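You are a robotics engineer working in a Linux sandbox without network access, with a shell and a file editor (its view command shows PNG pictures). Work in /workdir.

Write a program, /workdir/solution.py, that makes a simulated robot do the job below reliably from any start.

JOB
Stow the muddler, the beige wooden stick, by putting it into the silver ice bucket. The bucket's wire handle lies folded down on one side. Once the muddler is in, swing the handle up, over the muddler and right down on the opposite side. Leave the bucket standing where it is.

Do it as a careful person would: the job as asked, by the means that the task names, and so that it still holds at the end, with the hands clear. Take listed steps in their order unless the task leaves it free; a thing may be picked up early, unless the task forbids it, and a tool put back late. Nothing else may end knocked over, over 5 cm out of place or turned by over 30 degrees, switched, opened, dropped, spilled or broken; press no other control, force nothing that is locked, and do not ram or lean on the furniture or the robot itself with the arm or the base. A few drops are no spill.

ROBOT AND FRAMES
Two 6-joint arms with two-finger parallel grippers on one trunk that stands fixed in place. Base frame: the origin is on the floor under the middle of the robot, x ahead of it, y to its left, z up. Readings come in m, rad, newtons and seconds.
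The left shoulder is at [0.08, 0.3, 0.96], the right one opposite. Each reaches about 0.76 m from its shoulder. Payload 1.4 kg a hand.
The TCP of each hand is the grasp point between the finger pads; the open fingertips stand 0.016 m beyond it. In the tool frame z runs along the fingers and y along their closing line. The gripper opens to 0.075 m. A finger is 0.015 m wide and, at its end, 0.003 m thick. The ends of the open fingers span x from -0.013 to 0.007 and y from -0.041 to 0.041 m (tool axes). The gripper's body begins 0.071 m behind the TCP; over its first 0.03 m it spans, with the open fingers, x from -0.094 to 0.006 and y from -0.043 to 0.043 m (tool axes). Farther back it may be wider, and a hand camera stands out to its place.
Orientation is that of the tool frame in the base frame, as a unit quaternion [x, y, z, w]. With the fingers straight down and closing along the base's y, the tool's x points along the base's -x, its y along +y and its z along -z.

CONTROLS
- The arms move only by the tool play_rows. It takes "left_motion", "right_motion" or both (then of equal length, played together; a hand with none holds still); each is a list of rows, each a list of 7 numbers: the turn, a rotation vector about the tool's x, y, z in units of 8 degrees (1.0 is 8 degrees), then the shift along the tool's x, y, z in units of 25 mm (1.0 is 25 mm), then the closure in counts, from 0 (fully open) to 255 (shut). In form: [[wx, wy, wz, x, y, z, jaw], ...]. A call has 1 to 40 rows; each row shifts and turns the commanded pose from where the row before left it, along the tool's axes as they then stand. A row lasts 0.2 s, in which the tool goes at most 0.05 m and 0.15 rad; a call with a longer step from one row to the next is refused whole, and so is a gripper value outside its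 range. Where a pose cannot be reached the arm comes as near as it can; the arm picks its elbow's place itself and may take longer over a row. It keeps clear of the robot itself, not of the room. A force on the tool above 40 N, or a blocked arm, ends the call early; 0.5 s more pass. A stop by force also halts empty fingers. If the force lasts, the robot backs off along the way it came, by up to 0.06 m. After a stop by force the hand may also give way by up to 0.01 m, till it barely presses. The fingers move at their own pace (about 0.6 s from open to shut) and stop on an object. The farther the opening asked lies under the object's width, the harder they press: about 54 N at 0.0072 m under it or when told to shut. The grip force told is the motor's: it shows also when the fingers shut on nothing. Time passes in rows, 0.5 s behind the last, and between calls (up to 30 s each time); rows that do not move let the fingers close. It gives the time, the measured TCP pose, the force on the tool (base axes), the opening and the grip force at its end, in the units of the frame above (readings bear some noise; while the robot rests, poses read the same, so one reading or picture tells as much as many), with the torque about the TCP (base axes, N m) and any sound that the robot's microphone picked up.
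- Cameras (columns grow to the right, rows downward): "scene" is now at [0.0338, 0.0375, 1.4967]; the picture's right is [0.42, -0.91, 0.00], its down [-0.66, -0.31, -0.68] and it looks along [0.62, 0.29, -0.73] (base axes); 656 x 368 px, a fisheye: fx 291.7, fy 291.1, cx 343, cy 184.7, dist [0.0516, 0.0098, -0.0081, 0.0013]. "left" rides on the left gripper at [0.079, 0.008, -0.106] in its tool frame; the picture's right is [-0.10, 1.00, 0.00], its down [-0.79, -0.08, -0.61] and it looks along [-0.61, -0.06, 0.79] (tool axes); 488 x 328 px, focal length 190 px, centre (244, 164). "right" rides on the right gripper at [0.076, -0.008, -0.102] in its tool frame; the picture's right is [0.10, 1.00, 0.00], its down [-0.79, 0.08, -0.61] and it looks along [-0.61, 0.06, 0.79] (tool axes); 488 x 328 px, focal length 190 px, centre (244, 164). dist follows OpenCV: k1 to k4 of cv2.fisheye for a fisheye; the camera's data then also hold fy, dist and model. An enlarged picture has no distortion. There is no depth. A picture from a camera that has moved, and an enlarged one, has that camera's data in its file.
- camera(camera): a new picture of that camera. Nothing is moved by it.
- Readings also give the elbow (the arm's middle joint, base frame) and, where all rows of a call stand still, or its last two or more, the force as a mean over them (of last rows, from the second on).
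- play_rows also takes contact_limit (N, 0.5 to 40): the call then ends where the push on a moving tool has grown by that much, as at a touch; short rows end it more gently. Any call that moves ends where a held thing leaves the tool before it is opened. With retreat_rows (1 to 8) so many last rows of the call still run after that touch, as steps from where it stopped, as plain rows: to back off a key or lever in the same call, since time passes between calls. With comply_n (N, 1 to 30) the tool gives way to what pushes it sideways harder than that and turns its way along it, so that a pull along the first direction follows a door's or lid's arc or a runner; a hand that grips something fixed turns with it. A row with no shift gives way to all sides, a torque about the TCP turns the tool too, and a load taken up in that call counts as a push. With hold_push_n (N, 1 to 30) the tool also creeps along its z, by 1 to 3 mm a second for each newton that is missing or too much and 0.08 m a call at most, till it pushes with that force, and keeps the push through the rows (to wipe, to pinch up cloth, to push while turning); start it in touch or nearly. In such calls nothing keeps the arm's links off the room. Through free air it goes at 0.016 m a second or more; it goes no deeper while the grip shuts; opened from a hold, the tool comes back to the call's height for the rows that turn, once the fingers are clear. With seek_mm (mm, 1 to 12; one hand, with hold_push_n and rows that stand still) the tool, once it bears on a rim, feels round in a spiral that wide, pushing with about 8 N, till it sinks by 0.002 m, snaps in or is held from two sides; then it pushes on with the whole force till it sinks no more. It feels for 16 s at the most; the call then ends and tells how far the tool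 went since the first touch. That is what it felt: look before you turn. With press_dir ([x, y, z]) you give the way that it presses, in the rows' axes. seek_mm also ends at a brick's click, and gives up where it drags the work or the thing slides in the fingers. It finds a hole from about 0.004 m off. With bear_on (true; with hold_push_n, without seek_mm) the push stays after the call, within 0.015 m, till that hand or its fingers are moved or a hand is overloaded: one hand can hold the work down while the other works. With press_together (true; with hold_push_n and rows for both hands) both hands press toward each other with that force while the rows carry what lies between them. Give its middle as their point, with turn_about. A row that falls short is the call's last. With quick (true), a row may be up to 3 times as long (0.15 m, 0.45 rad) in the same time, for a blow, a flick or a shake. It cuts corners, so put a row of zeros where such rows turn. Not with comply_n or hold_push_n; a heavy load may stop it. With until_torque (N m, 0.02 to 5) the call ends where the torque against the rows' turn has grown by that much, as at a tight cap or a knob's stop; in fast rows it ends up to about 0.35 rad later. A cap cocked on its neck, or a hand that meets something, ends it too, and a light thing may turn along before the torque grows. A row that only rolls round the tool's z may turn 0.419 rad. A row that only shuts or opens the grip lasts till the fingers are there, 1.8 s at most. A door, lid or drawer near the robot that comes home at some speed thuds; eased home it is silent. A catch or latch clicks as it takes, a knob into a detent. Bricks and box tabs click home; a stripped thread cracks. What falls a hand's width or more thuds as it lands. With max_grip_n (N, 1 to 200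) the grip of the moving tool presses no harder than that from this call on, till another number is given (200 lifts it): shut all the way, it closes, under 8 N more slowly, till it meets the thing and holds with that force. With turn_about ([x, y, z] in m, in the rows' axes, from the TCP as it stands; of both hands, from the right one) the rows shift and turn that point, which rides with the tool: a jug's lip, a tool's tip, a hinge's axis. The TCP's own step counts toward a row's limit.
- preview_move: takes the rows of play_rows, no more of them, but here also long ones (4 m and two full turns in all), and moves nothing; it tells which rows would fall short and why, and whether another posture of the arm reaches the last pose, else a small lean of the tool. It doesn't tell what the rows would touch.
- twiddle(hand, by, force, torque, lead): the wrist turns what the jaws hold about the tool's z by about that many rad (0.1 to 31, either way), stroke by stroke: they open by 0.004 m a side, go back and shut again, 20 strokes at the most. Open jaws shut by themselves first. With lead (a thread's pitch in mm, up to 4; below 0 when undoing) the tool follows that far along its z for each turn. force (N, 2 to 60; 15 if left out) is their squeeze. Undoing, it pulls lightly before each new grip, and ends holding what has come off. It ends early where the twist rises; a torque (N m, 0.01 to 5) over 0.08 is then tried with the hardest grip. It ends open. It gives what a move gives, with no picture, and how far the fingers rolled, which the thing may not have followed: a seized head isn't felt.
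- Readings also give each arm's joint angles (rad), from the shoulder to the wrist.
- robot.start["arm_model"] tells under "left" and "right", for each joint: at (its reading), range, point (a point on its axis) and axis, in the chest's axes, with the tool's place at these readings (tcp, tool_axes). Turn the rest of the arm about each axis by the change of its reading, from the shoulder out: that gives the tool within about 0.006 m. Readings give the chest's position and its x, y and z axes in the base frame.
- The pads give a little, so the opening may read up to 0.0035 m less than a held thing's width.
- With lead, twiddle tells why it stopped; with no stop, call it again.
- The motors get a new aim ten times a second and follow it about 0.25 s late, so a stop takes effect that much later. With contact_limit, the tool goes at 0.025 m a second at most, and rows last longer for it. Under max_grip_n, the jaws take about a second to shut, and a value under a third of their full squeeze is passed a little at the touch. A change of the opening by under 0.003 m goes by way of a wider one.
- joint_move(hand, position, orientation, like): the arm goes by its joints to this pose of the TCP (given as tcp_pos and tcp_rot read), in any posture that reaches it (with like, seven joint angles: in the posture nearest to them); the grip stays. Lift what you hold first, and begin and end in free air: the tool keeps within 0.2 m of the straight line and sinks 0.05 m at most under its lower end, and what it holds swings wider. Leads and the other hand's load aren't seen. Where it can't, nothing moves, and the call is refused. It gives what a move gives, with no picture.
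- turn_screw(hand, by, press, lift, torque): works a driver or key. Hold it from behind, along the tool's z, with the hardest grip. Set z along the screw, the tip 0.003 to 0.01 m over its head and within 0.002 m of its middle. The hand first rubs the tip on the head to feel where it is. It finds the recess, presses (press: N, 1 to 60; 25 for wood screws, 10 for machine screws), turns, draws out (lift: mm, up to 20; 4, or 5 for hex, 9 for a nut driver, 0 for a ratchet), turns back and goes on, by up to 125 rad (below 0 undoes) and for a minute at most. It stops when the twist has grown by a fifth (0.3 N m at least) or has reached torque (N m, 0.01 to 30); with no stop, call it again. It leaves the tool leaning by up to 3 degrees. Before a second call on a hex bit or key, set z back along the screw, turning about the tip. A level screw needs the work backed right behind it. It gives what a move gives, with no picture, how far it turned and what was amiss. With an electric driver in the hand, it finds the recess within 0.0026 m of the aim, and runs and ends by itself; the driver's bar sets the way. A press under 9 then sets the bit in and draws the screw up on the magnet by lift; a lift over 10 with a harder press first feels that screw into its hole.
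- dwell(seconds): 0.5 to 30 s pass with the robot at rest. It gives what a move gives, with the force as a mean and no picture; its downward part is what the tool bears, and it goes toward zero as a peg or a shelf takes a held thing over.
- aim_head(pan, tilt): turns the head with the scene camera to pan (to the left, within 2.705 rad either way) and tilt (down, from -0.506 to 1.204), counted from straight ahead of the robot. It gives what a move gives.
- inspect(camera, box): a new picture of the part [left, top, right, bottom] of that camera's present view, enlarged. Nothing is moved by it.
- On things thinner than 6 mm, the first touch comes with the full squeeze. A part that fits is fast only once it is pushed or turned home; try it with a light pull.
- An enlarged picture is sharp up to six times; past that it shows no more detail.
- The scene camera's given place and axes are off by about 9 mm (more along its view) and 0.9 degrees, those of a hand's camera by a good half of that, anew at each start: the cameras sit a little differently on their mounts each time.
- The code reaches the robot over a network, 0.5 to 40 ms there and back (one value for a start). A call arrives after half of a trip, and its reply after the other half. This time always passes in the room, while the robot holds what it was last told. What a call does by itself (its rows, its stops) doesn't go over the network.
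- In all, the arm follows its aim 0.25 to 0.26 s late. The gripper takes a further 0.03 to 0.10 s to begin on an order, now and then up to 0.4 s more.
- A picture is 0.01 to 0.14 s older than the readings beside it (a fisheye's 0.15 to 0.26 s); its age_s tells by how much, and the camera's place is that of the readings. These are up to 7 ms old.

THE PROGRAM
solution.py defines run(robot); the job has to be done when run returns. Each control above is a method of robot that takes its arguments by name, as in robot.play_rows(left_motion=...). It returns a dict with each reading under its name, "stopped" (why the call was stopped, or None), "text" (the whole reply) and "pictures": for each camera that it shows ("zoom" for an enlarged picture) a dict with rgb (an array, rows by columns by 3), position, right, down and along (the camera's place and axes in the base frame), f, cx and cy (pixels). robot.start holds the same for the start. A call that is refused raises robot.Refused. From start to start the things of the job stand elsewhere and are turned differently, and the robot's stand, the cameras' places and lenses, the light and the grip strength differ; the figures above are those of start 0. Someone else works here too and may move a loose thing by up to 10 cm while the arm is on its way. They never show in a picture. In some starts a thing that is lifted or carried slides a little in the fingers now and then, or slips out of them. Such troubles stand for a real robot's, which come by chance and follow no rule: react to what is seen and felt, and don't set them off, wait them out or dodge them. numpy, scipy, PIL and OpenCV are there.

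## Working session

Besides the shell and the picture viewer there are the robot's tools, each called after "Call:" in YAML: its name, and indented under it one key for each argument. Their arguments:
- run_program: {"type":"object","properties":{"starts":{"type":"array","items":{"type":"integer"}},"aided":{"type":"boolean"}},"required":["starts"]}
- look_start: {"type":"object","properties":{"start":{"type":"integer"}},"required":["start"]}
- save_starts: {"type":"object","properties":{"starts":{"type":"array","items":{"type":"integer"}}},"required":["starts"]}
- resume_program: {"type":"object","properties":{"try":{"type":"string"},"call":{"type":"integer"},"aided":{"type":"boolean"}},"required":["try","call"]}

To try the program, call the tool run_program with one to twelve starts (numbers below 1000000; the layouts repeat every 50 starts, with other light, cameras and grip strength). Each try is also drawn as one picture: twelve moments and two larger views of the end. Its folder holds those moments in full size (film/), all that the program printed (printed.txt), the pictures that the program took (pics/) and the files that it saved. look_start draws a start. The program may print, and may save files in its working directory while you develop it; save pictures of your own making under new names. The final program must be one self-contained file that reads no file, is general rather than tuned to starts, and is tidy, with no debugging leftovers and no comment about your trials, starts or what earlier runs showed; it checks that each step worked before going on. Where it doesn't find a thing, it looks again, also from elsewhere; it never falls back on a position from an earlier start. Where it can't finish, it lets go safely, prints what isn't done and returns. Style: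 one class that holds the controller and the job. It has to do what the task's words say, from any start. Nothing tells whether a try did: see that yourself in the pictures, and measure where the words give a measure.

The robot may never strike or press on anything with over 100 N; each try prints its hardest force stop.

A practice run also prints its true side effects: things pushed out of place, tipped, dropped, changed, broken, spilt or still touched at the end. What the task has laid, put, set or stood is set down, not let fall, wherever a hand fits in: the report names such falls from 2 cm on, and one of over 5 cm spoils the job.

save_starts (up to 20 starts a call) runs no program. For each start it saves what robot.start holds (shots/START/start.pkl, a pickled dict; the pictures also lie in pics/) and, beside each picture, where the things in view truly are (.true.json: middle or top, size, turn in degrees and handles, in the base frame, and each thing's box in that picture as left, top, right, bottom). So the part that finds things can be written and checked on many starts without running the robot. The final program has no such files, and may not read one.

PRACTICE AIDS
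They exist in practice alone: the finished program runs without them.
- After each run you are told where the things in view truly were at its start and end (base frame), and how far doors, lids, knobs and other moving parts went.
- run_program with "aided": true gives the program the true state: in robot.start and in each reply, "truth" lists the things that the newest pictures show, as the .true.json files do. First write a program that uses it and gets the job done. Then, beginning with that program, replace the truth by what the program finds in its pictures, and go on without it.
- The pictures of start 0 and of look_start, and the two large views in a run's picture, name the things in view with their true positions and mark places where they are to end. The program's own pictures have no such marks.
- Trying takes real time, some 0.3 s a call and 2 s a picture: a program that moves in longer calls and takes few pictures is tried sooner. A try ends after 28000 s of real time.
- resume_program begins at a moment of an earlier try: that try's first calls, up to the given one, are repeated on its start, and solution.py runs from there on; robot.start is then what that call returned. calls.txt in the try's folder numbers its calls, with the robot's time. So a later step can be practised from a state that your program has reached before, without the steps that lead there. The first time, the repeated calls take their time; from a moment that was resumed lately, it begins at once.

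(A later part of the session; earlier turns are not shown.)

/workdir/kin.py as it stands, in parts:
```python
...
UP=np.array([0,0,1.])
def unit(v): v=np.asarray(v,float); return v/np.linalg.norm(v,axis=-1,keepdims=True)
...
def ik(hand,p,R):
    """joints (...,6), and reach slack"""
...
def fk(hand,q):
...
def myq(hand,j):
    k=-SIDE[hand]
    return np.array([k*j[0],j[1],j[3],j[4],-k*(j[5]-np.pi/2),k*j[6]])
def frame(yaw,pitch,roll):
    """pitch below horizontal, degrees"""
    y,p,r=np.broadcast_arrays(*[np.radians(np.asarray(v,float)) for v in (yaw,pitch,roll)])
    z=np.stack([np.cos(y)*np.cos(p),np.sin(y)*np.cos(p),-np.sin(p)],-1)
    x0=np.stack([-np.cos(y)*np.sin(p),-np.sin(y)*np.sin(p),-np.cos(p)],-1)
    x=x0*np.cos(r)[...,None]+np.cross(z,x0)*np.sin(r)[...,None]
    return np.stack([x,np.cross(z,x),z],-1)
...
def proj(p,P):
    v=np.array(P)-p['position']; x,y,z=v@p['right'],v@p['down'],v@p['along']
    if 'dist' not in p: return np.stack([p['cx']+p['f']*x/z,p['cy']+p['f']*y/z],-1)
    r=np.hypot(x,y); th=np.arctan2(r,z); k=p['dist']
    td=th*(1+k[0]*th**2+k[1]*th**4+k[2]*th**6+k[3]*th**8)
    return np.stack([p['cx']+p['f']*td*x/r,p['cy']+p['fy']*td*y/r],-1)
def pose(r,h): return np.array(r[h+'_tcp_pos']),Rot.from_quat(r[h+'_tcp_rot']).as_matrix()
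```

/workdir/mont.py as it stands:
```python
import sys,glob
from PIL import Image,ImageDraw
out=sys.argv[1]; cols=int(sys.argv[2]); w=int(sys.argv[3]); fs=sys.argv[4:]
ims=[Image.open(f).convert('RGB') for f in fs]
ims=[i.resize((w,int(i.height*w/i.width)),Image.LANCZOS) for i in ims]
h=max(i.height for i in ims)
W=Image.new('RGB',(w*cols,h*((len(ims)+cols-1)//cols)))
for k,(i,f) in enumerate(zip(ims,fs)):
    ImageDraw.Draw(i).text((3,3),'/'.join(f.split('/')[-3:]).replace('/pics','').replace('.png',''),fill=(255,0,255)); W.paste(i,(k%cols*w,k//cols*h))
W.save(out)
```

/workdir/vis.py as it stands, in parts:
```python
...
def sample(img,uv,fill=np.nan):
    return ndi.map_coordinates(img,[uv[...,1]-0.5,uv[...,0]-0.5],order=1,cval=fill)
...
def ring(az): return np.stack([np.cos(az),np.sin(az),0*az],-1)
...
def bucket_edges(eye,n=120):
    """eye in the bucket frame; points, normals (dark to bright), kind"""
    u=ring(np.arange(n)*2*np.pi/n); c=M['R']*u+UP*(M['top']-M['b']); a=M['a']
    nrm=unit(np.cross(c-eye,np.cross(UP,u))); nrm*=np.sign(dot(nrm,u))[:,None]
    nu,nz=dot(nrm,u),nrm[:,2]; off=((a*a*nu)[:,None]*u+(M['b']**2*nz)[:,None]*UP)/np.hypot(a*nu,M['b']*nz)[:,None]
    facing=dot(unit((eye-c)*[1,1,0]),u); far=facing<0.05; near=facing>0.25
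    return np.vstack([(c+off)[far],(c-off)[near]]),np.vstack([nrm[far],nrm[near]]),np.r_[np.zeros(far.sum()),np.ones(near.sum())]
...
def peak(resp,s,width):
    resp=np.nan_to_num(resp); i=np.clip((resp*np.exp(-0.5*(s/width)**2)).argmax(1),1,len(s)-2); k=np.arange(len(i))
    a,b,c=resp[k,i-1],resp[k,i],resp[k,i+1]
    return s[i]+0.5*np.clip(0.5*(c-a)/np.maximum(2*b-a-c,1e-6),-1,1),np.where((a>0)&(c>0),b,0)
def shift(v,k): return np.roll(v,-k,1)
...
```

View /workdir/pics/a.png

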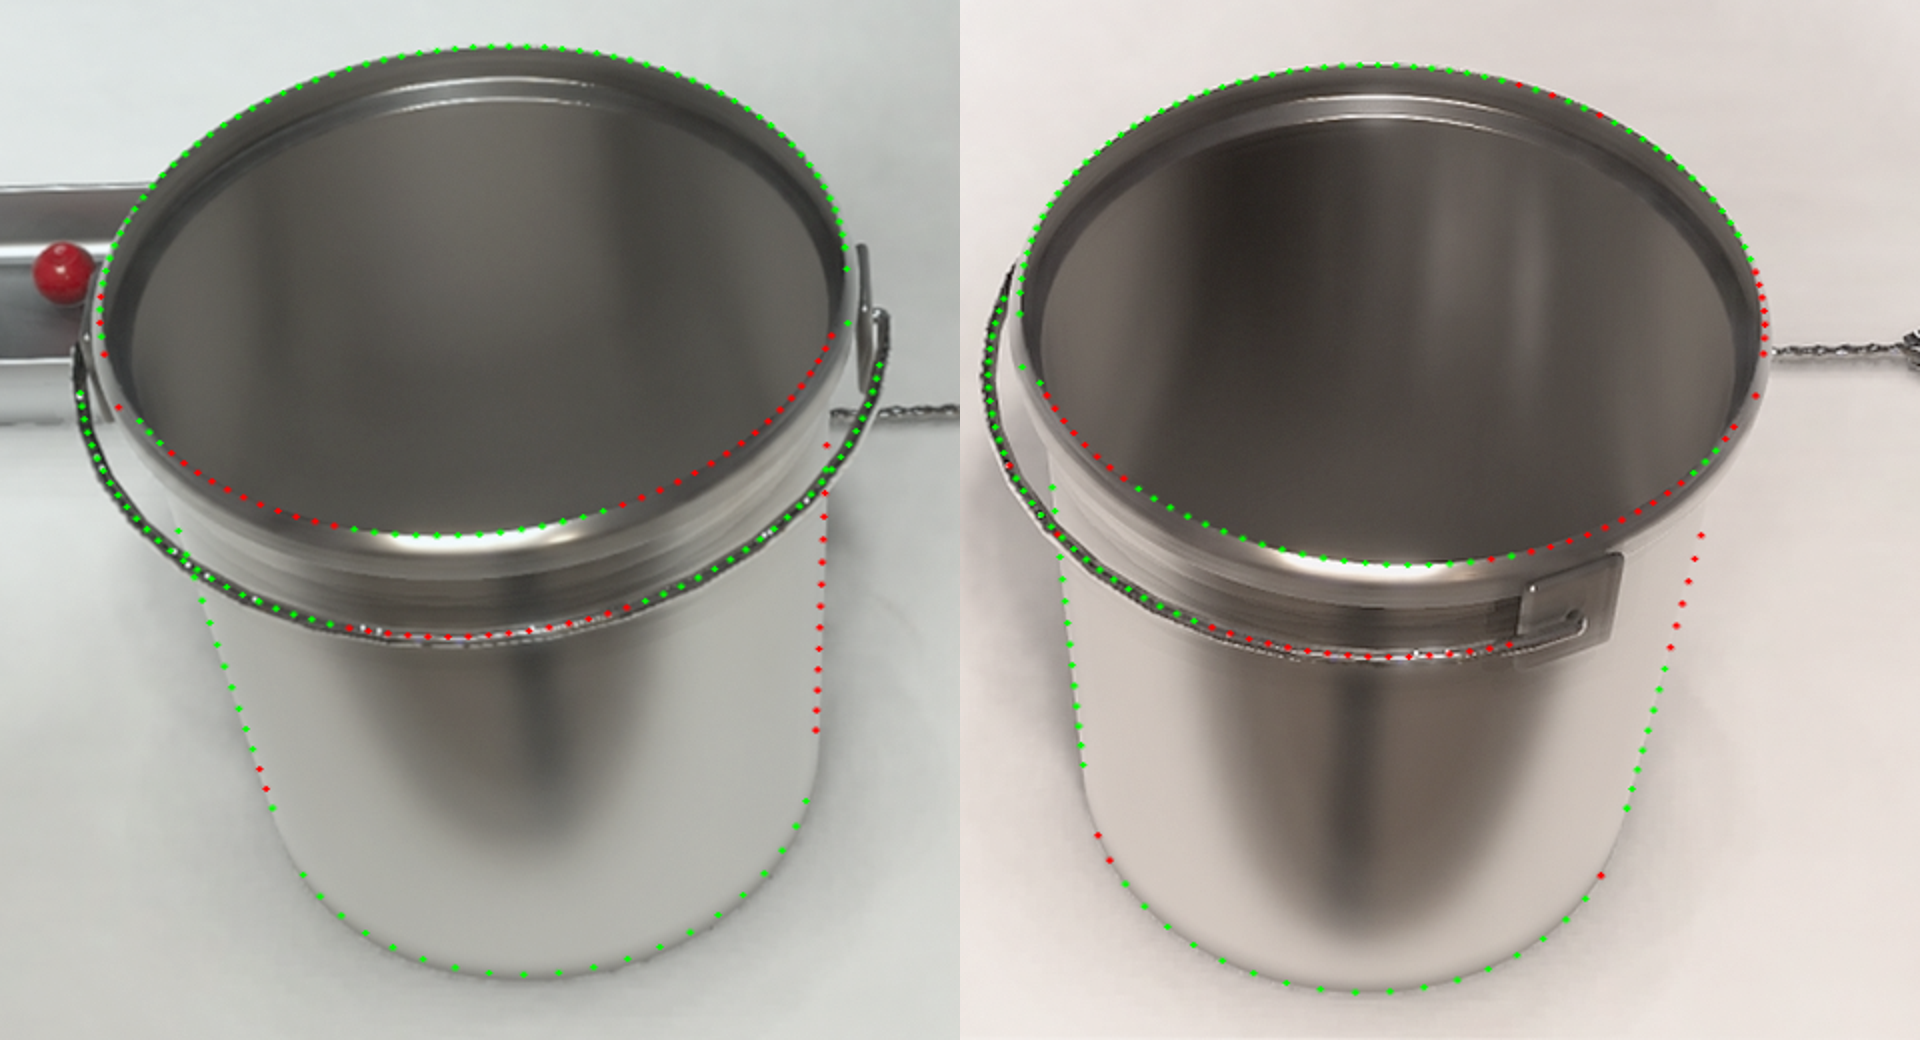

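```bash
cd /workdir; sed -i "s/^M=dict.*/M=dict(R=0.092,a=0.00001,b=0.00001,top=0.0195,wall0=0.0796,wall1=0.0876,base=0.0797,rw=0.101)/; s/near=facing>0.25/near=facing>=0.05/" vis.py; python3 t.py | awk '{print}' | cut -c1-130 | grep -v '^$' > o.txt; python3 - <<'E'
from vis import *
import pickle
from scipy.optimize import least_squares
fits={(s,k):(C,Q) for s,k,C,Q in pickle.load(open('fits.pkl','rb'))}
for s in (1,3,7,15,25,31):
    D=pickle.load(open(f'runs/013_start{s}/data.pkl','rb')); obs=[]
    for k,d in enumerate(D['data']):
        if d['kind']!='left': continue
        C0=np.array([*d['T']['ice bucket']['centre'][:2],0.99]); p,R=pose(d['r'],'left'); C,Q=fits[s,k]
        obs.append((ik('left',p,R)[0],p,R,C,Q[:,2],C0,d['cmd']))
    def res(x,raw=False):
        out=[]
        for q,p,R,C,up,C0,cmd in obs:
            P,RR,_=fk('left',q+x[:6]); c=P+RR@(R.T@(C-p)+x[6:9]); u=RR@R.T@up
            out.append(np.r_[(c-C0)*1e3,np.degrees(u[:2])*3])
        return np.array(out) if raw else np.r_[np.ravel(out),x[:6]/0.03*3,x[6:9]/0.005*3]
    r=least_squares(res,np.zeros(9),loss='soft_l1',f_scale=3)
    print(s,'before',np.sqrt((res(np.zeros(9),1)**2).mean(0)).round(1),'after',np.sqrt((res(r.x,1)**2).mean(0)).round(1),'dq',np.degrees(r.x[:6]).round(1),'cam',(r.x[6:]*1e3).round(1))
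E
head -30 o.txt
```

```text
1 before [ 5.4 12.3 17.5 10.4  8.4] after [2.3 1.3 3.2 2.9 1.3] dq [ 0.4  0.6 -0.2  3.3  0.2  1.1] cam [0.2 1.8 2.8]
3 before [4.1 7.4 4.7 3.3 4.1] after [4.1 3.8 2.2 2.6 3.2] dq [ 0.4 -0.6  1.1 -0.9 -1.1  0.3] cam [-4.3  4.6  1.4]
7 before [13.3 12.5  9.5  8.2  9.3] after [4.9 3.  0.7 1.8 1.6] dq [ 0.  -0.   0.3  0.3 -0.6  5.4] cam [ 8.6  7.2 -7.3]
15 before [7.3 3.8 5.4 2.4 4.8] after [3.6 1.9 1.4 1.6 2. ] dq [-0.  -0.6  0.4  0.3 -0.4  1.9] cam [ 0.7  0.5 -5.3]
25 before [ 8.1  5.7 10.2  3.2  7.2] after [1.7 1.8 1.4 1.6 2.3] dq [ 0.3  0.6 -0.6  1.5 -0.8  3. ] cam [-4.5 -2.2 10. ]
31 before [3.1 5.3 6.8 7.3 8.1] after [1.1 2.  1.7 1.  1.7] dq [ 1.1  0.4 -0.3  1.3 -1.5 -3.2] cam [-5.2  2.1 -0.2]
1 1 bucket 0.34 170 229 dC [10.3  1.7  2.6] [-0.1  0.5  0.1]
1 3 left 0.26 73 218 dC [-1.9 -2.4 20.7] tcp err [  8.5   2.4 -16.8] rot [-0.   2.6  0. ] sd [3.8 0.7 1.2] 0.19s
1 4 left 0.29 149 220 dC [ 8.4 -6.3 14.9] tcp err [ -4.3   4.9 -11.1] rot [0.8 2.5 0.2] sd [0.5 0.4 0.5] 0.19s
1 5 left 0.30 153 211 dC [ 7.9 -6.3 27.1] tcp err [ -0.4   6.2 -18.5] rot [ 0.6  3.6 -0.5] sd [0.9 1.4 0.5] 0.17s
1 6 left 0.30 157 219 dC [  4.6 -14.6  20.1] tcp err [  4.7   6.6 -11.2] rot [ 3.5  3.7 -0.3] sd [0.7 0.4 0.4] 0.21s
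1 7 left 0.27 164 229 dC [ -0.5 -15.3   7.2] tcp err [ 5.1  8.1 -1.7] rot [3.8 2.6 0.2] sd [0.9 0.4 0.8] 0.18s
1 8 left 0.27 137 220 dC [  3.7 -11.4  10.6] tcp err [ 2.9  5.8 -5.7] rot [2.7 3.3 0.1] sd [0.6 0.4 0.8] 0.14s
1 9 left 0.20 114 227 dC [  1.5 -13.8   5.5] tcp err [ 8.   3.7 -4.4] rot [ 3.8  3.6 -0.1] sd [0.7 0.5 0.9] 0.24s
1 10 left 0.21 152 220 dC [  2.3 -14.   24.8] tcp err [  5.4   3.9 -15. ] rot [3.8 2.9 0. ] sd [1.1 0.5 0.9] 0.21s
1 11 left 0.36 176 218 dC [  8.9 -17.7  12.6] tcp err [10.3  8.6 -3.8] rot [2.5 5.4 0.1] sd [0.5 0.4 0.9] 0.19s
1 12 right 0.28 119 217 dC [ 6.1 12.8  3.5] tcp err [ -2.4 -17.2   0.6] rot [2.  1.8 0.2] sd [2.  3.3 1.5] 0.18s
1 13 right 0.34 179 225 dC [15.6 -4.3  3.1] tcp err [-12.9  -0.2  -3. ] rot [1.2 0.7 0.3] sd [1.1 0.6 1. ] 0.20s
1 14 right 0.42 200 226 dC [ 9.8 -8.4  8.4] tcp err [-8.4  6.2 -7.4] rot [0.6 0.5 0.1] sd [0.7 0.4 0.7] 0.20s
3 1 bucket 0.34 165 216 dC [-9.6 -5.8 -3.6] [ 0.7 -0.5  0. ]
3 3 left 0.36 157 202 dC [ 3.3 -2.2  2.8] tcp err [-5.9  3.  -6.1] rot [-0.5 -1.3  0. ] sd [0.6 0.4 0.6] 0.19s
3 4 left 0.23 55 204 dC [ -9.5 -15.2  10.1] tcp err [  6.3  21.7 -14. ] rot [-3.1 -1.5  0. ] sd [3.2 3.4 3.3] 0.20s
3 5 left 0.37 153 222 dC [ 1.7 -4.8  3.5] tcp err [-1.4  6.3 -2.4] rot [-0.8  0.1  0.2] sd [0.9 0.6 0.5] 0.20s
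3 6 left 0.36 152 197 dC [ 1.5 -1.4  4.5] tcp err [-3.   1.9 -5.6] rot [-0.4 -1.   0.1] sd [0.4 0.5 0.4] 0.14s
3 7 left 0.40 122 184 dC [-5.3  0.6 -3.5] tcp err [4.  1.5 1.9] rot [-0.9 -0.6  0. ] sd [0.6 0.7 0.7] 0.20s
3 8 left 0.35 133 201 dC [-1.2  7.9  1.2] tcp err [ 0.6 -5.7 -2.7] rot [-1.1 -0.3 -0.1] sd [1.1 0.9 0.8] 0.22s
3 9 left 0.32 141 191 dC [-1.6  5.4 -5.9] tcp err [ 0.3 -3.8  3.5] rot [-0.8 -0.6 -0. ] sd [0.7 0.7 0.6] 0.19s
3 10 left 0.32 135 193 dC [-3.   6.9 -1.9] tcp err [-0.2 -4.9  0.7] rot [-0.6 -1.   0. ] sd [0.5 0.4 0.9] 0.17s
3 11 left 0.35 145 217 dC [-2.5  9.9  2.2] tcp err [10.  -2.8  4.7] rot [-2.   2.1  0.1] sd [0.7 0.4 1. ] 0.21s
3 12 right 0.29 164 226 dC [ -3.2  -8.4 -17. ] tcp err [-5.   5.6 10.6] rot [ 1.  -3.3  0.1] sd [0.5 0.6 0.8] 0.20s
3 13 right 0.27 119 203 dC [  5.   -6.3 -15.3] tcp err [-13.4   3.3   8.3] rot [ 1.  -2.7 -0. ] sd [2.4 1.9 1.8] 0.17s
3 14 right 0.32 121 219 dC [ -5.7  -5.5 -19.1] tcp err [10.8  7.8 23.4] rot [-0.8  1.7 -0. ] sd [1.  0.6 0.9] 0.17s
7 1 bucket 0.38 152 212 dC [10.1 12.2 -5. ] [-0.3 -0.   0. ]
7 3 left 0.32 168 218 dC [ 14.1   5.7 -12.3] tcp err [-20.9  -6.    5.6] rot [ 0.3 -3.5 -0.2] sd [0.5 0.6 0.8] 0.18s
7 4 left 0.26 151 224 dC [10.4 -7.5  8.4] tcp err [-16.9   4.1  -9.4] rot [ 1.9 -3.7 -0. ] sd [0.9 0.8 0.5] 0.19s
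7 5 left 0.30 133 210 dC [  3.9 -13.8  11.5] tcp err [ -8.4   3.8 -13.3] rot [ 5.  -2.2  0. ] sd [0.8 0.3 0.4] 0.16s
```

View /workdir/pics/f25.png

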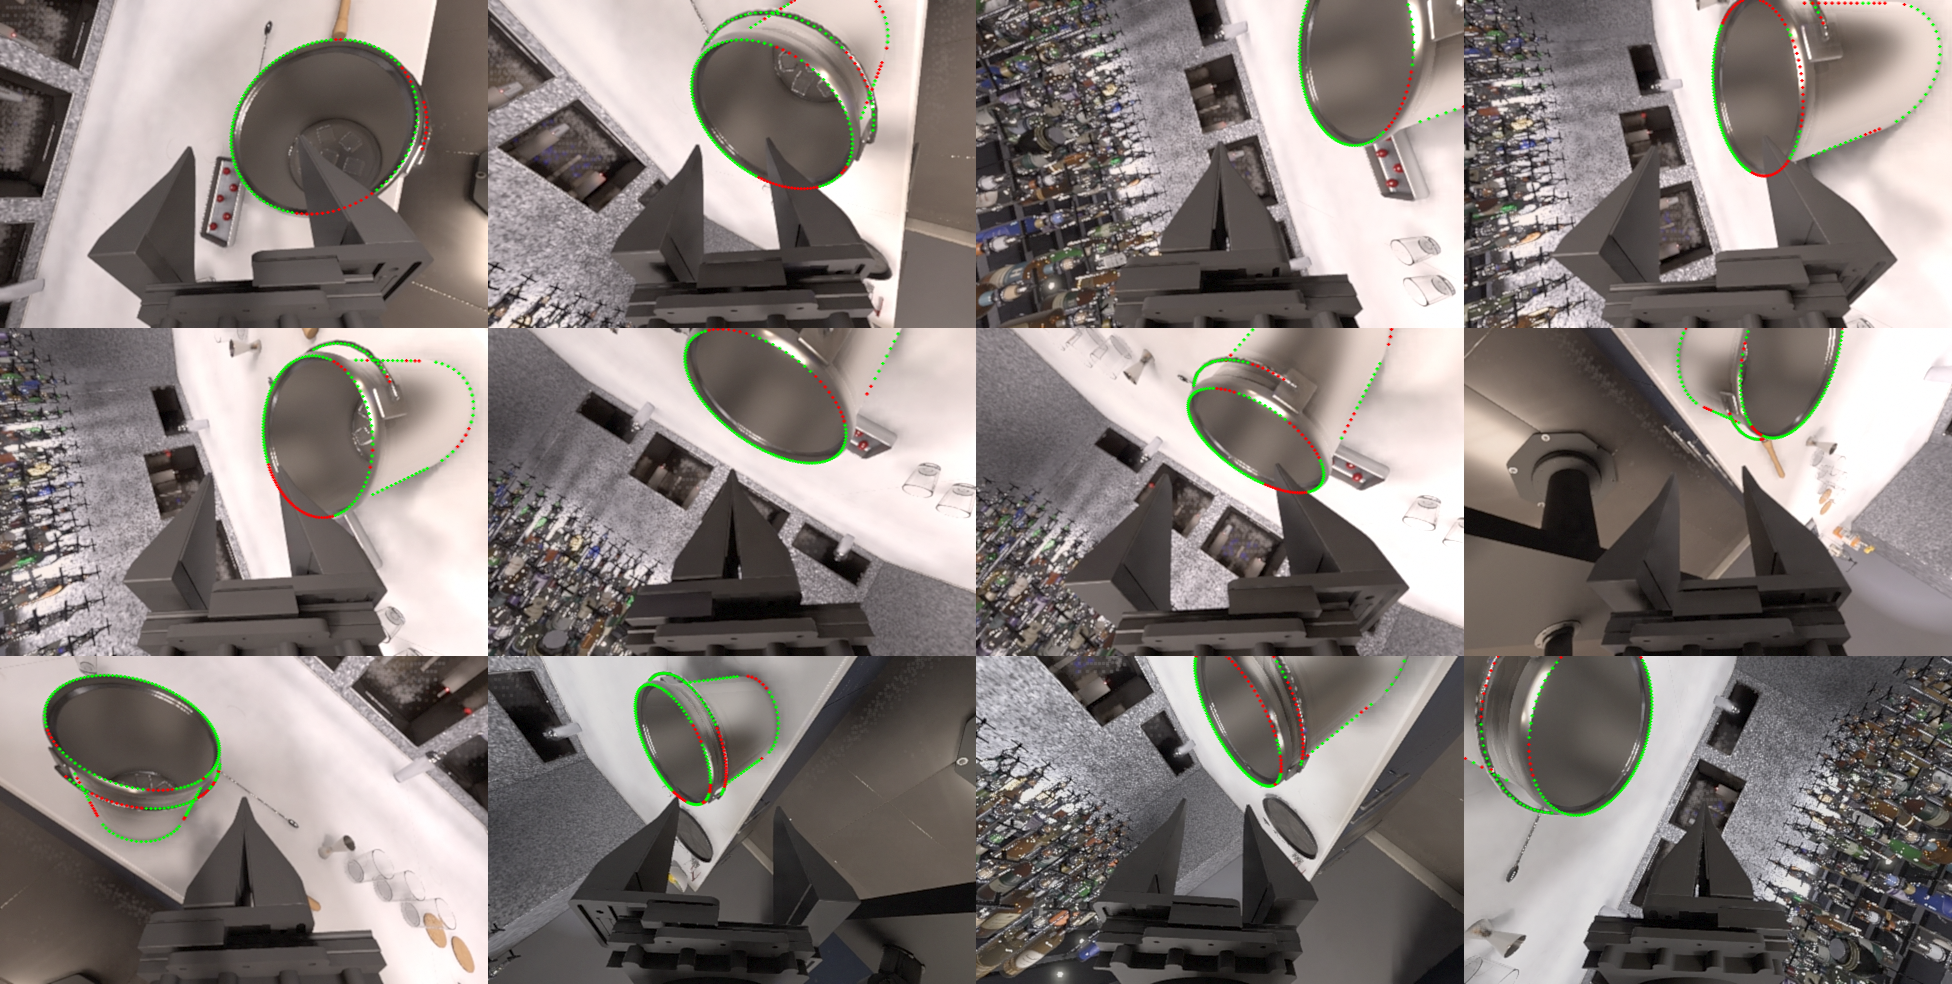

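```bash
cd /workdir; python3 - <<'E'
from vis import *
import pickle
from PIL import Image
ims=[]
for s in (1,3,7,15,25,31):
    D=pickle.load(open(f'runs/013_start{s}/data.pkl','rb')); pic=D['data'][2]['pic']; m=D['T']['muddler']; ims.append(cv2.resize(pic['rgb'],(480,480)))
    u,v=proj(pic,np.array(m['centre'])); w=np.median(pic['rgb'].reshape(-1,3),0); f=pic['rgb'].astype(float)/w; k=(f[...,0]>1.6*f[...,2])&(f[...,0]>0.3); print(s,w,np.percentile(f[k],[10,50,90],axis=0).round(2).tolist())
fs=['runs/010_start10/pics/005_right.png','runs/010_start10/pics/010_right.png','runs/012_start10/pics/007_right.png','runs/012_start10/pics/068_right.png']
row=np.hstack([cv2.resize(np.array(Image.open(f).convert('RGB')),(480,322)) for f in fs[:3]])
Image.fromarray(np.vstack([np.hstack(ims[i*3:i*3+3]) for i in range(2)]+[row])).save('pics/a.png')
E
```

```text
1 [219. 223. 217.] [[0.68, 0.53, 0.35], [0.81, 0.63, 0.41], [0.87, 0.68, 0.45]]
3 [215. 204. 201.] [[0.64, 0.49, 0.33], [0.75, 0.57, 0.38], [0.81, 0.63, 0.41]]
7 [206. 194. 187.] [[0.6, 0.45, 0.3], [0.79, 0.6, 0.39], [0.86, 0.67, 0.44]]
15 [225. 209. 201.] [[0.62, 0.47, 0.31], [0.8, 0.62, 0.4], [0.88, 0.69, 0.46]]
25 [185. 173. 173.] [[0.62, 0.47, 0.32], [0.83, 0.63, 0.41], [0.91, 0.71, 0.48]]
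31 [240. 216. 197.] [[0.62, 0.46, 0.3], [0.82, 0.63, 0.41], [0.93, 0.72, 0.5]]
```

View /workdir/pics/a.png

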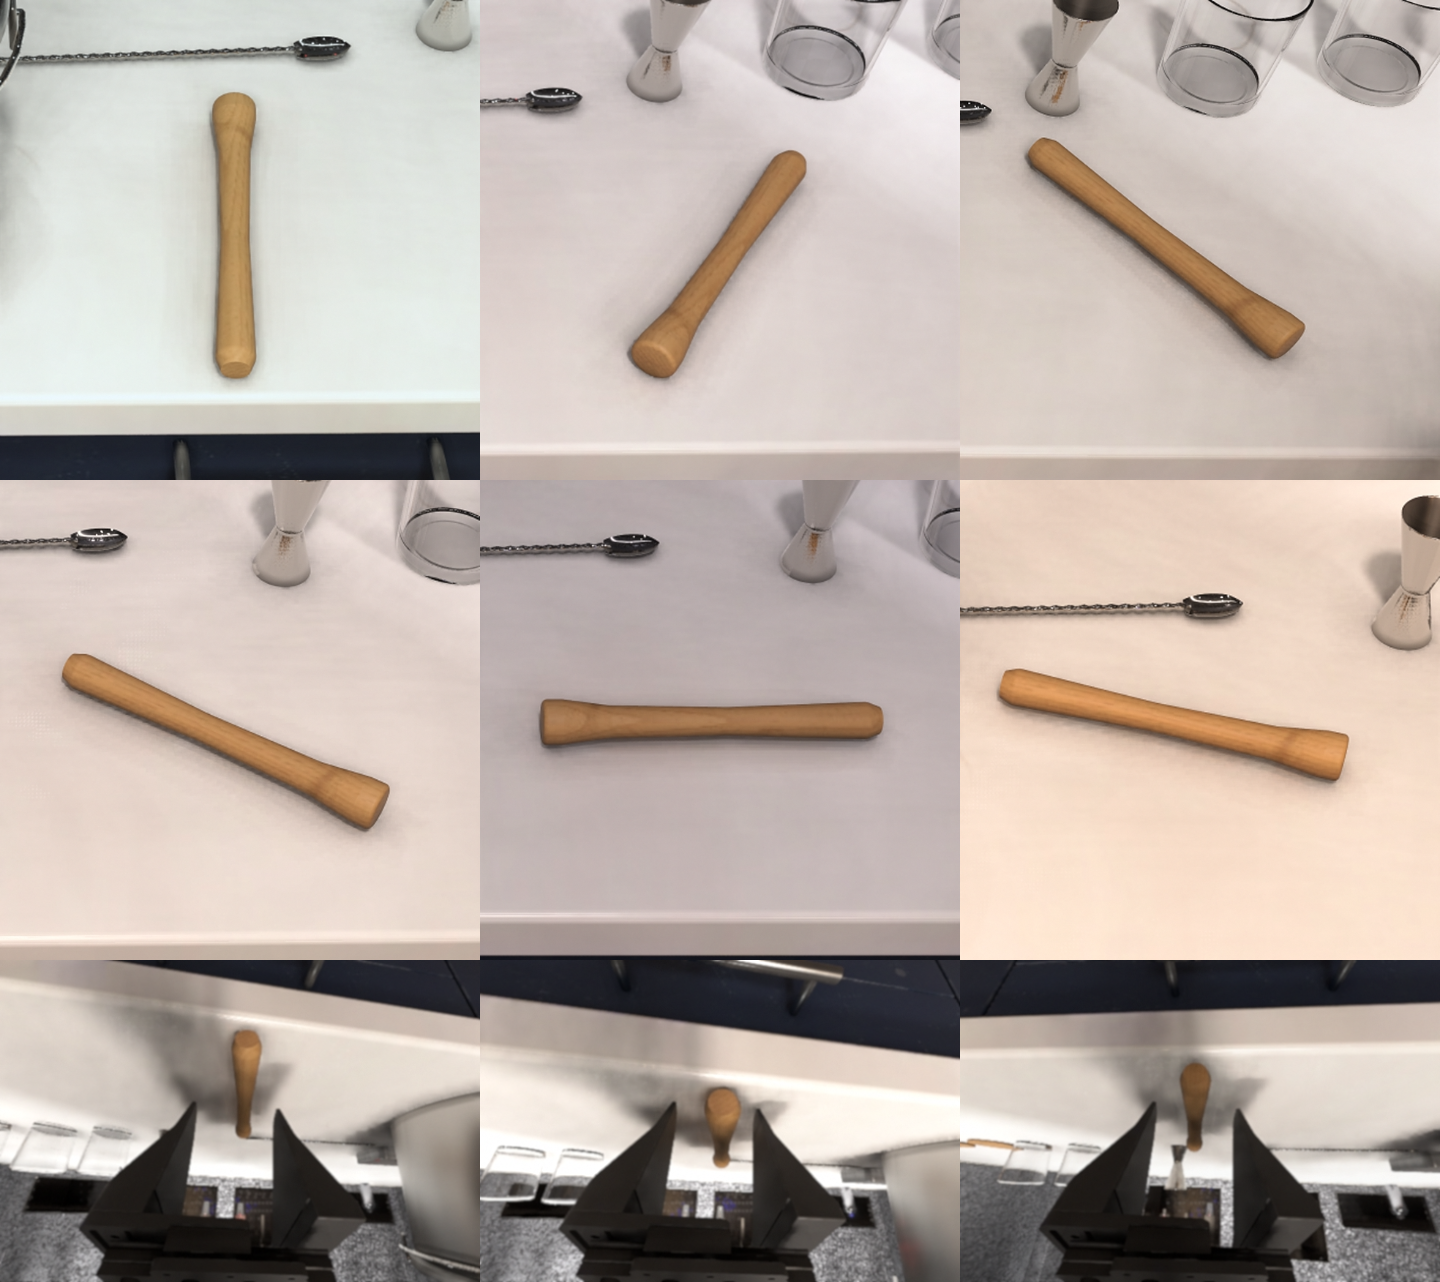

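```bash
cd /workdir; cat >> vis.py <<'E'
LENGTH=0.205
PROFILE=np.array([[0,0.0125],[0.002,0.014],[0.012,0.014],[0.036,0.0102],[0.11,0.0093],[0.195,0.0112],[0.205,0.007]])
def rays(pic,uv):
    x,y=(uv[...,0]-pic['cx'])/pic['f'],(uv[...,1]-pic['cy'])/pic.get('fy',pic['f']); z=np.ones_like(x)
    if 'dist' in pic:
        td=np.hypot(x,y)+1e-9; th=td.copy(); k=pic['dist']
        for _ in range(8): th=td/(1+k[0]*th**2+k[1]*th**4+k[2]*th**6+k[3]*th**8)
        x,y,z=x/td*np.sin(th),y/td*np.sin(th),np.cos(th)
    return unit(x[...,None]*pic['right']+y[...,None]*pic['down']+z[...,None]*pic['along'])
def white(pic):
    f=ndi.uniform_filter(pic['rgb'].astype(np.float32),(5,5,1)).reshape(-1,3); f=f[f.max(1)<245]; f=f[f.mean(1)>np.percentile(f.mean(1),65)]
    return np.median(f/f.mean(1,keepdims=True),0)
def wood(pic,wb):
    r,g,b=np.moveaxis(ndi.gaussian_filter(pic['rgb'].astype(np.float32)/wb,(0.7,0.7,0)),-1,0)
    sat=(r-b)/(r+12); hue=(g-b)/np.maximum(r-b,1)
    return (sat>0.3)&(hue>0.3)&(hue<0.8),r-b
def outline(pic,blob,warm,n=160):
    c=max(cv2.findContours(blob.astype(np.uint8),cv2.RETR_EXTERNAL,cv2.CHAIN_APPROX_NONE)[0],key=len)[:,0]+0.5
    sm=ndi.gaussian_filter1d(c,1.5,axis=0,mode='wrap'); t=unit(np.roll(sm,-1,0)-np.roll(sm,1,0)+1e-9); nrm=t[:,::-1]*[-1,1]
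    k=np.unique(np.linspace(0,len(c)-1,n).astype(int)); s=np.arange(-4,4.1,0.5)
    v=sample(warm,sm[k,None]+nrm[k,None]*s[:,None]); resp=shift(v,-1)-shift(v,1); resp[:,[0,-1]]=np.nan
    off,st=peak(resp,s,3); return (sm[k]+nrm[k]*off[:,None])[st>0]
def graze(eye,R,head,d):
    """how far each ray passes from the stick"""
    span=np.linalg.norm(head+np.linspace(0,LENGTH,9)[:,None]*d-eye,axis=1); o=eye-head; os,oo,rd,ro=o@d,o@o,(R@d)[:,None],(R@o)[:,None]
    def gap(t):
        s=os+t*rd; rho=np.sqrt(np.maximum(oo+2*t*ro+t*t-s*s,0))
        return np.maximum(rho-np.interp(s,*PROFILE.T),np.maximum(-s,s-LENGTH))
    t,step=np.linspace(span.min()-0.02,span.max()+0.02,60,retstep=True); t=t[gap(t).argmin(1)][:,None]
    return gap(t+np.linspace(-step,step,15)).min(1)/t[:,0]
from scipy.optimize import least_squares
def fit_stick(pic,uv,mid,d,sp=0.03,sd=0.2,flat=None):
    R=rays(pic,uv); eye=pic['position']; a=unit(np.cross(d,UP+[0.01,0.02,0])); b=np.cross(d,a)
    def un(x):
        e=unit(d+x[3]*a+x[4]*b); return mid+x[:3],e
    x=np.zeros(5); prior=np.r_[[1/sp]*3,1/sd,1/sd]
    def f(x): m,e=un(x); return graze(eye,R,m-e*LENGTH/2,e)*pic['f']
    for sc in (16,12,8,6,4,3,2,2,1.5,1,1,1,1):
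        r=f(x); J=np.stack([(f(x+h)-r)/h.sum() for h in np.diag([3e-4]*3+[3e-3]*2)],1); w=1/(1+(r/sc)**2)**2/max(sc,2)**2
        H=J.T@(J*w[:,None])+np.diag(prior**2); x=x-np.linalg.solve(H,J.T@(w*r)+prior**2*x)
    r=f(x); return *un(x),r,np.linalg.inv(H)
E
cat > t.py <<'E'
import vis
from vis import *
import pickle,time
from PIL import Image
ims=[]; prof=[]
for s in (1,3,7,15,25,31):
    D=pickle.load(open(f'runs/013_start{s}/data.pkl','rb')); m=D['T']['muddler']; mid=np.array(m['centre']); d=ring(np.radians(np.array(m['yaw']+180)))
    print(s,'scene',[white(x['pic']).round(2).tolist() for x in D['data'][:3]],'left',np.array([white(x['pic']) for x in D['data'][3:12]])[:,0].round(2))
    pic=D['data'][2]['pic']; mask,warm=wood(pic,white(pic)); lab,n=ndi.label(mask); blob=lab==np.bincount(lab.ravel())[1:].argmax()+1
    uv=outline(pic,blob,warm,400)
    for sg in (1,-1):
        t=time.time(); M_,e,r,cov=fit_stick(pic,uv,mid,d*sg,sd=0.05); print('  ',sg,((M_-mid)*1e3).round(1),(e-d*sg).round(3),np.mean(abs(r)<1).round(2),np.median(r).round(2),'%.2fs'%(time.time()-t))
        if sg==1:
            R=rays(pic,uv); o=pic['position']-(M_-e*LENGTH/2); n=np.cross(R,e); rho=np.abs(n@o)/np.linalg.norm(n,axis=1); ss=(o@e-(R@o)*(R@e))/(1-(R@e)**2); prof.append(np.c_[ss,rho])
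p=np.vstack(prof)
for a in np.arange(0.004,0.205,0.008): k=abs(p[:,0]-a)<0.004; print('%.3f %.4f %.4f'%(a,np.median(p[k,1]),np.interp(a,*PROFILE.T)),end=' | ')
E
python3 t.py
```

```text
1 scene [[0.9900000095367432, 1.0099999904632568, 1.0], [0.9900000095367432, 1.0199999809265137, 1.0], [0.9900000095367432, 1.0199999809265137, 0.9900000095367432]] left [1.01 1.02 1.01 1.01 1.03 1.02 1.01 1.02 1.03]
   1 [ 27.6  -4.1 -19.9] [ 0.003 -0.008 -0.081] 0.79 -0.24 0.10s
   -1 [ 41.1  -6.6 -31. ] [-0.006  0.013  0.119] 0.55 -0.35 0.14s
3 scene [[1.0199999809265137, 0.9900000095367432, 0.9900000095367432], [1.0199999809265137, 0.9900000095367432, 0.9900000095367432], [1.0399999618530273, 0.9900000095367432, 0.9700000286102295]] left [1.02 1.02 1.03 1.03 1.02 1.02 1.02 1.03 1.03]
   1 [-9.9  5.  10.7] [0.066 0.1   0.009] 0.17 0.53 0.12s
   -1 [  6.9  -0.6 -12.6] [-0.055 -0.084 -0.045] 0.1 10.64 0.15s
7 scene [[1.0199999809265137, 1.0, 0.9800000190734863], [1.0399999618530273, 0.9900000095367432, 0.9700000286102295], [1.0399999618530273, 0.9900000095367432, 0.9599999785423279]] left [1.04 1.06 1.03 1.04 1.04 1.04 1.08 1.06 1.06]
   1 [ 18.5   8.5 -17.7] [-0.028  0.036  0.043] 0.63 -0.64 0.15s
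   -1 [ 32.7  -4.5 -37.4] [ 0.028 -0.037 -0.045] 0.5 -0.37 0.14s
15 scene [[1.0499999523162842, 0.9900000095367432, 0.9599999785423279], [1.0499999523162842, 0.9900000095367432, 0.9700000286102295], [1.059999942779541, 0.9900000095367432, 0.9399999976158142]] left [1.02 1.01 1.03 1.02 1.01 1.03 1.02 1.03 1.03]
   1 [-2.1  8.9 -5.9] [-0.045  0.029  0.041] 0.64 -0.46 0.12s
   -1 [  9.1   3.7 -19.3] [ 0.042 -0.027 -0.038] 0.53 -0.41 0.09s
25 scene [[1.0399999618530273, 0.9800000190734863, 0.9900000095367432], [1.0299999713897705, 0.9800000190734863, 1.0], [1.0499999523162842, 0.9800000190734863, 0.9700000286102295]] left [1.06 1.06 1.05 1.07 1.07 1.06 1.07 1.08 1.06]
   1 [ 14.8  -2.1 -11.3] [-0.051  0.001  0.043] 0.52 -0.75 0.13s
   -1 [ 22.1  -3.  -19.2] [ 0.04  -0.001 -0.036] 0.39 -0.71 0.12s
31 scene [[1.100000023841858, 0.9800000190734863, 0.9200000166893005], [1.090000033378601, 0.9900000095367432, 0.9200000166893005], [1.100000023841858, 0.9900000095367432, 0.9100000262260437]] left [1.05 1.08 1.05 1.07 1.05 1.06 1.06 1.07 1.07]
   1 [-2.8 16.8 11.5] [-0.031  0.009  0.032] 0.46 -1.05 0.14s
   -1 [ 31.4   3.1 -22.5] [ 0.005 -0.002 -0.006] 0.5 -0.14 0.13s
0.004 0.0139 0.0140 | 0.012 0.0137 0.0140 | 0.020 0.0127 0.0127 | 0.028 0.0116 0.0115 | 0.036 0.0105 0.0102 | 0.044 0.0099 0.0101 | 0.052 0.0097 0.0100 | 0.060 0.0095 0.0099 | 0.068 0.0094 0.0098 | 0.076 0.0092 0.0097 | 0.084 0.0091 0.0096 | 0.092 0.0089 0.0095 | 0.100 0.0088 0.0094 | 0.108 0.0086 0.0093 | 0.116 0.0086 0.0094 | 0.124 0.0089 0.0096 | 0.132 0.0091 0.0098 | 0.140 0.0094 0.0100 | 0.148 0.0096 0.0101 | 0.156 0.0099 0.0103 | 0.164 0.0102 0.0105 | 0.172 0.0105 0.0107 | 0.180 0.0108 0.0109 | 0.188 0.0111 0.0110 | 0.196 0.0111 0.0108 | 0.204 0.0078 0.0074 | 
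```

```bash
cd /workdir; sed -i "s/^PROFILE=.*/PROFILE=np.array([[0,0.013],[0.002,0.0141],[0.011,0.014],[0.036,0.0102],[0.112,0.0085],[0.195,0.0113],[0.205,0.007]])/; s/for sc in (16,12,8,6,4,3,2,2,1.5,1,1,1,1):/for sc in np.r_[np.geomspace(0.1*pic['f'],1.2,13),1,1]:/; s/\/max(sc,2)\*\*2/\/max(0.3*sc,2)**2/" vis.py; python3 t.py | grep -v scene
```

```text
   1 [17.5 -2.  -7.9] [ 0.001 -0.005 -0.05 ] 0.96 -0.01 0.17s
   -1 [ 27.5  -3.6 -14.1] [-0.002  0.008  0.078] 0.63 0.04 0.15s
   1 [ -1.3 -12.8 -10.3] [-0.006 -0.008  0.013] 1.0 -0.09 0.16s
   -1 [-11.4  -6.4  -3.8] [0.004 0.005 0.014] 0.52 -0.26 0.14s
   1 [ 16.3  10.  -15.1] [-0.02   0.027  0.031] 0.98 -0.19 0.15s
   -1 [ 13.6   9.8 -13.6] [ 0.003 -0.004 -0.002] 0.65 -0.26 0.11s
   1 [-4.   9.8 -3.6] [-0.034  0.022  0.027] 0.92 -0.01 0.16s
   -1 [-4.4  9.1 -3.7] [-0.     0.     0.017] 0.66 -0.03 0.16s
   1 [ 14.3  -2.1 -10.8] [-0.046  0.001  0.038] 0.93 -0.21 0.14s
   -1 [ 16.5  -2.1 -13.1] [ 0.015  0.    -0.006] 0.64 -0.16 0.11s
   1 [-2.3 16.8 10.9] [-0.034  0.01   0.034] 0.95 -0.37 0.16s
   -1 [-1.9 16.  10.4] [ 0.004 -0.001 -0.004] 0.6 -0.31 0.16s
0.004 0.0139 0.0141 | 0.012 0.0137 0.0138 | 0.020 0.0126 0.0126 | 0.028 0.0115 0.0114 | 0.036 0.0105 0.0102 | 0.044 0.0098 0.0100 | 0.052 0.0096 0.0098 | 0.060 0.0095 0.0097 | 0.068 0.0094 0.0095 | 0.076 0.0092 0.0093 | 0.084 0.0090 0.0091 | 0.092 0.0089 0.0089 | 0.100 0.0087 0.0088 | 0.108 0.0085 0.0086 | 0.116 0.0086 0.0086 | 0.124 0.0088 0.0089 | 0.132 0.0091 0.0092 | 0.140 0.0094 0.0094 | 0.148 0.0096 0.0097 | 0.156 0.0099 0.0100 | 0.164 0.0101 0.0103 | 0.172 0.0105 0.0105 | 0.180 0.0107 0.0108 | 0.188 0.0110 0.0111 | 0.196 0.0110 0.0109 | 0.204 0.0076 0.0074 | 
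```

```bash
cd /workdir; python3 mont.py pics/a.png 4 480 runs/009_start0/pics/00{3,4,5,6}_zoom.png runs/009_start0/pics/0{12,16,20,24}_zoom.png
```

```text
(no output)
```

View /workdir/pics/a.png

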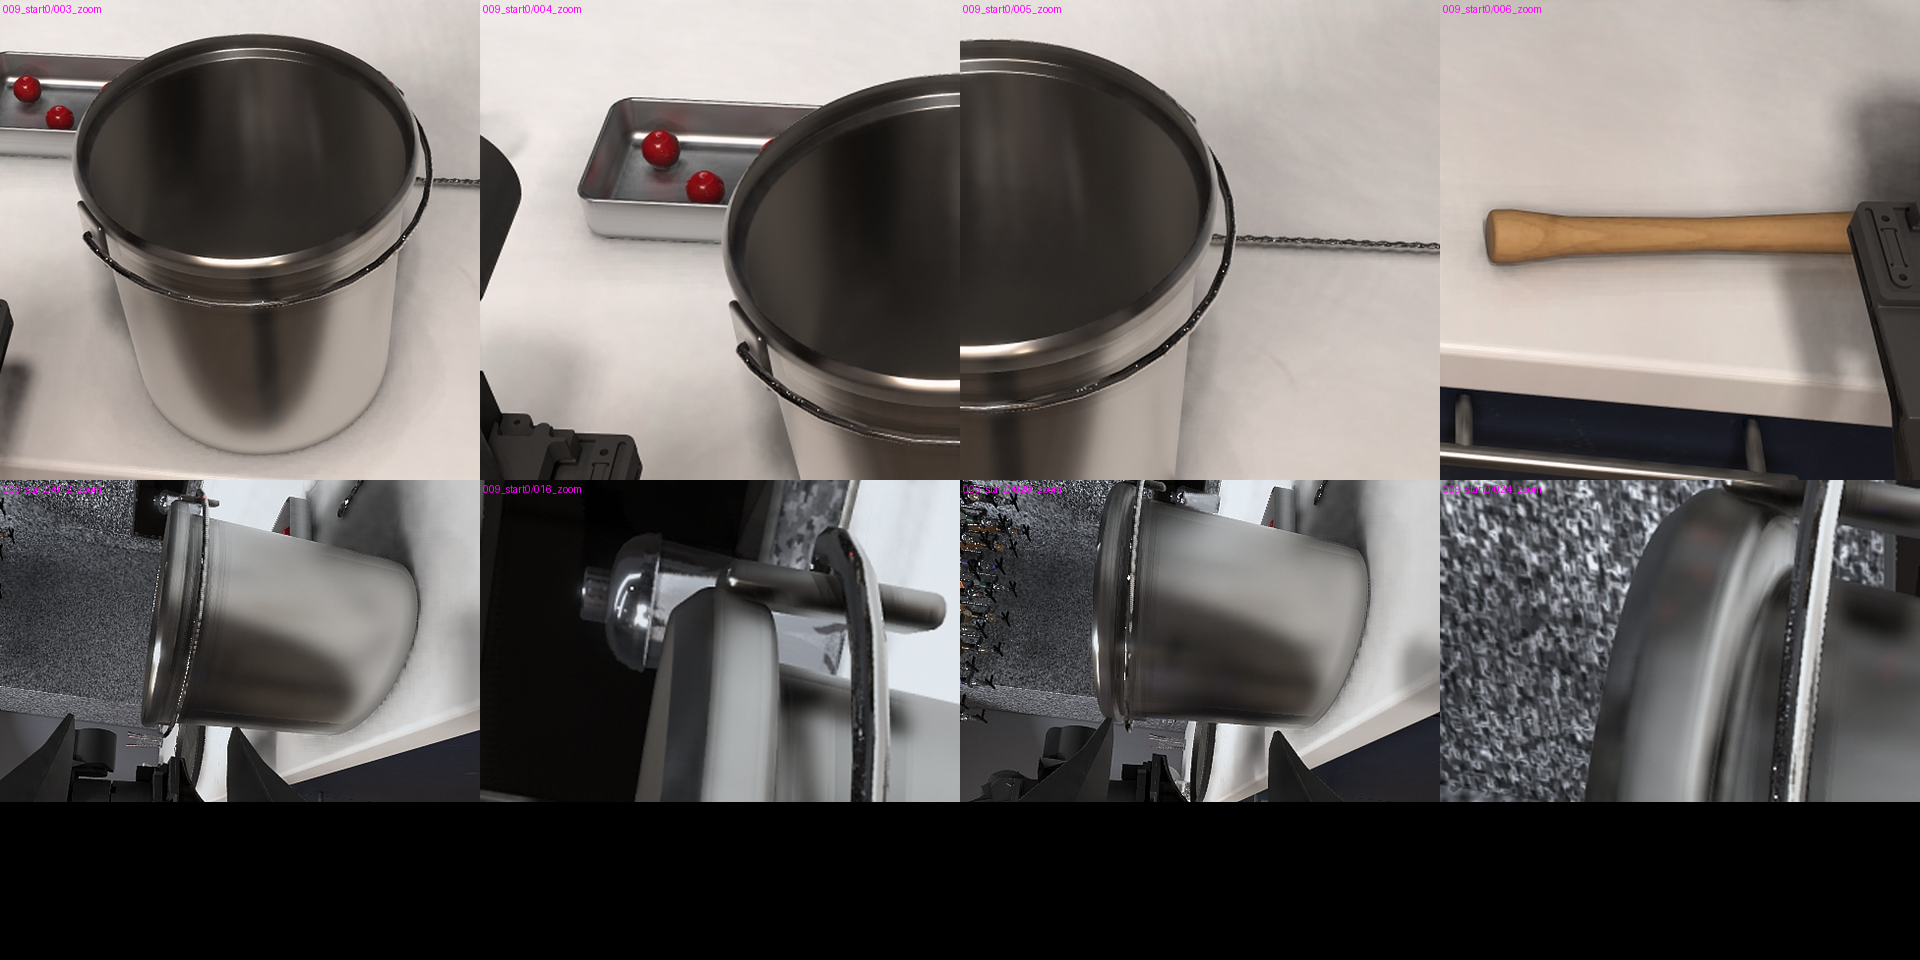

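```bash
cd /workdir; python3 - <<'E'
from vis import *
import pickle
for s in (1,3,7,15,25,31):
    D=pickle.load(open(f'runs/013_start{s}/data.pkl','rb')); E=[];S=[];Q=[]
    prev=ik('left',np.array([0.42,0.3,1.2]),frame(0,10,0))[0]
    for d in D['data'][3:12]:
        p,R=pose(d['r'],'left'); q=ik('left',p,R)[0]; dq=d['cmd']-prev; prev=d['cmd']; E.append(q-d['cmd']); S.append(np.where(abs(dq)>0.06,np.sign(dq),np.nan)); Q.append(q-myq('left',d['r']['left_joint angles']))
    E,S=np.array(E)*1e3,np.array(S)
    up=np.nanmean(np.where(S>0,E,np.nan),0); dn=np.nanmean(np.where(S<0,E,np.nan),0)
    print(s,'lag',((dn-up)/2).round(1),'mid',((dn+up)/2).round(1),'sd',np.nanstd(E-np.where(S>0,up,dn)+0*S,0).round(1),'ik-read',(np.abs(Q).max(0)*1e3).round(1))
print(np.c_[S,E.round(0)])
E
```

```text
1 lag [ 3.8 12.2  8.9 10.4  5.6  7.6] mid [-1.9  2.5 -0.5  0.1  4.   0.4] sd [1.  4.3 8.6 9.2 3.  2.7] ik-read [0.9 2.9 4.  4.6 2.6 2.4]
3 lag [5.6 9.8 7.1 6.1 6.7 6. ] mid [-0.6  2.8 -5.1  5.  -1.6  1.9] sd [1.5 4.1 5.8 2.6 3.4 1.6] ik-read [1.  1.9 1.9 1.7 1.8 1.6]
7 lag [ 3.  11.2  7.3  9.8  2.7  4.1] mid [-2.4 -1.7  7.7 -0.6  1.4 -1.9] sd [ 1.7  5.1 10.1  7.3  1.8  3.1] ik-read [1.3 3.  6.4 4.  2.3 2. ]
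15 lag [4.3 8.  2.6 6.2 7.4 3.4] mid [-2.1  2.9 -1.9  2.5 -0.6 -1.5] sd [0.9 5.1 7.7 6.8 2.  2.8] ik-read [1.  3.1 5.5 4.7 3.1 1.6]
25 lag [ 2.8 11.8 10.4 13.9  6.6  3.1] mid [-1.1 -0.  -2.9  7.1  2.1 -1.6] sd [1.8 5.3 8.1 5.5 3.  4.9] ik-read [1.2 2.5 3.2 3.4 2.1 1.3]
31 lag [ 5.1 10.4  5.1  7.7  8.   4.5] mid [-2.3 -1.   2.6  0.6  2.8 -1.3] sd [0.7 2.4 4.6 2.9 3.9 2.5] ik-read [1.3 1.6 2.9 2.8 2.3 2.7]
[[ -1.   1.  -1.  -1.   1.  -1.   3. -13.  10.   9. -11.   3.]
 [  1.   1.  -1.   1.  -1.   1.  -7. -11.   7.  -6.  12.  -5.]
 [ -1.  -1.   1.  nan   1.   1.   4.   6.   4.   3.  -6.  -9.]
 [ -1.  nan   1.  -1.   1.   1.   3.   7.   2.   4.  -7.  -6.]
 [  1.  nan   1.  -1.  -1.   1.  -7.  10.  -2.   7.  10.  -9.]
 [ -1.   1.  -1.   1.   1.   1.   2.  -8.   2.  -4.  -4.  -2.]
 [  1.  -1.   1.  -1.  -1.   1.  -9.  12.  -6.   9.  11.  -2.]
 [ nan  -1.   1.  -1.   1.   1.  -6.  10. -10.  13.   4.  -7.]
 [ -1.   1.  -1.   1.   1.  nan   2. -14.  13. -11.  -7.   0.]]
```

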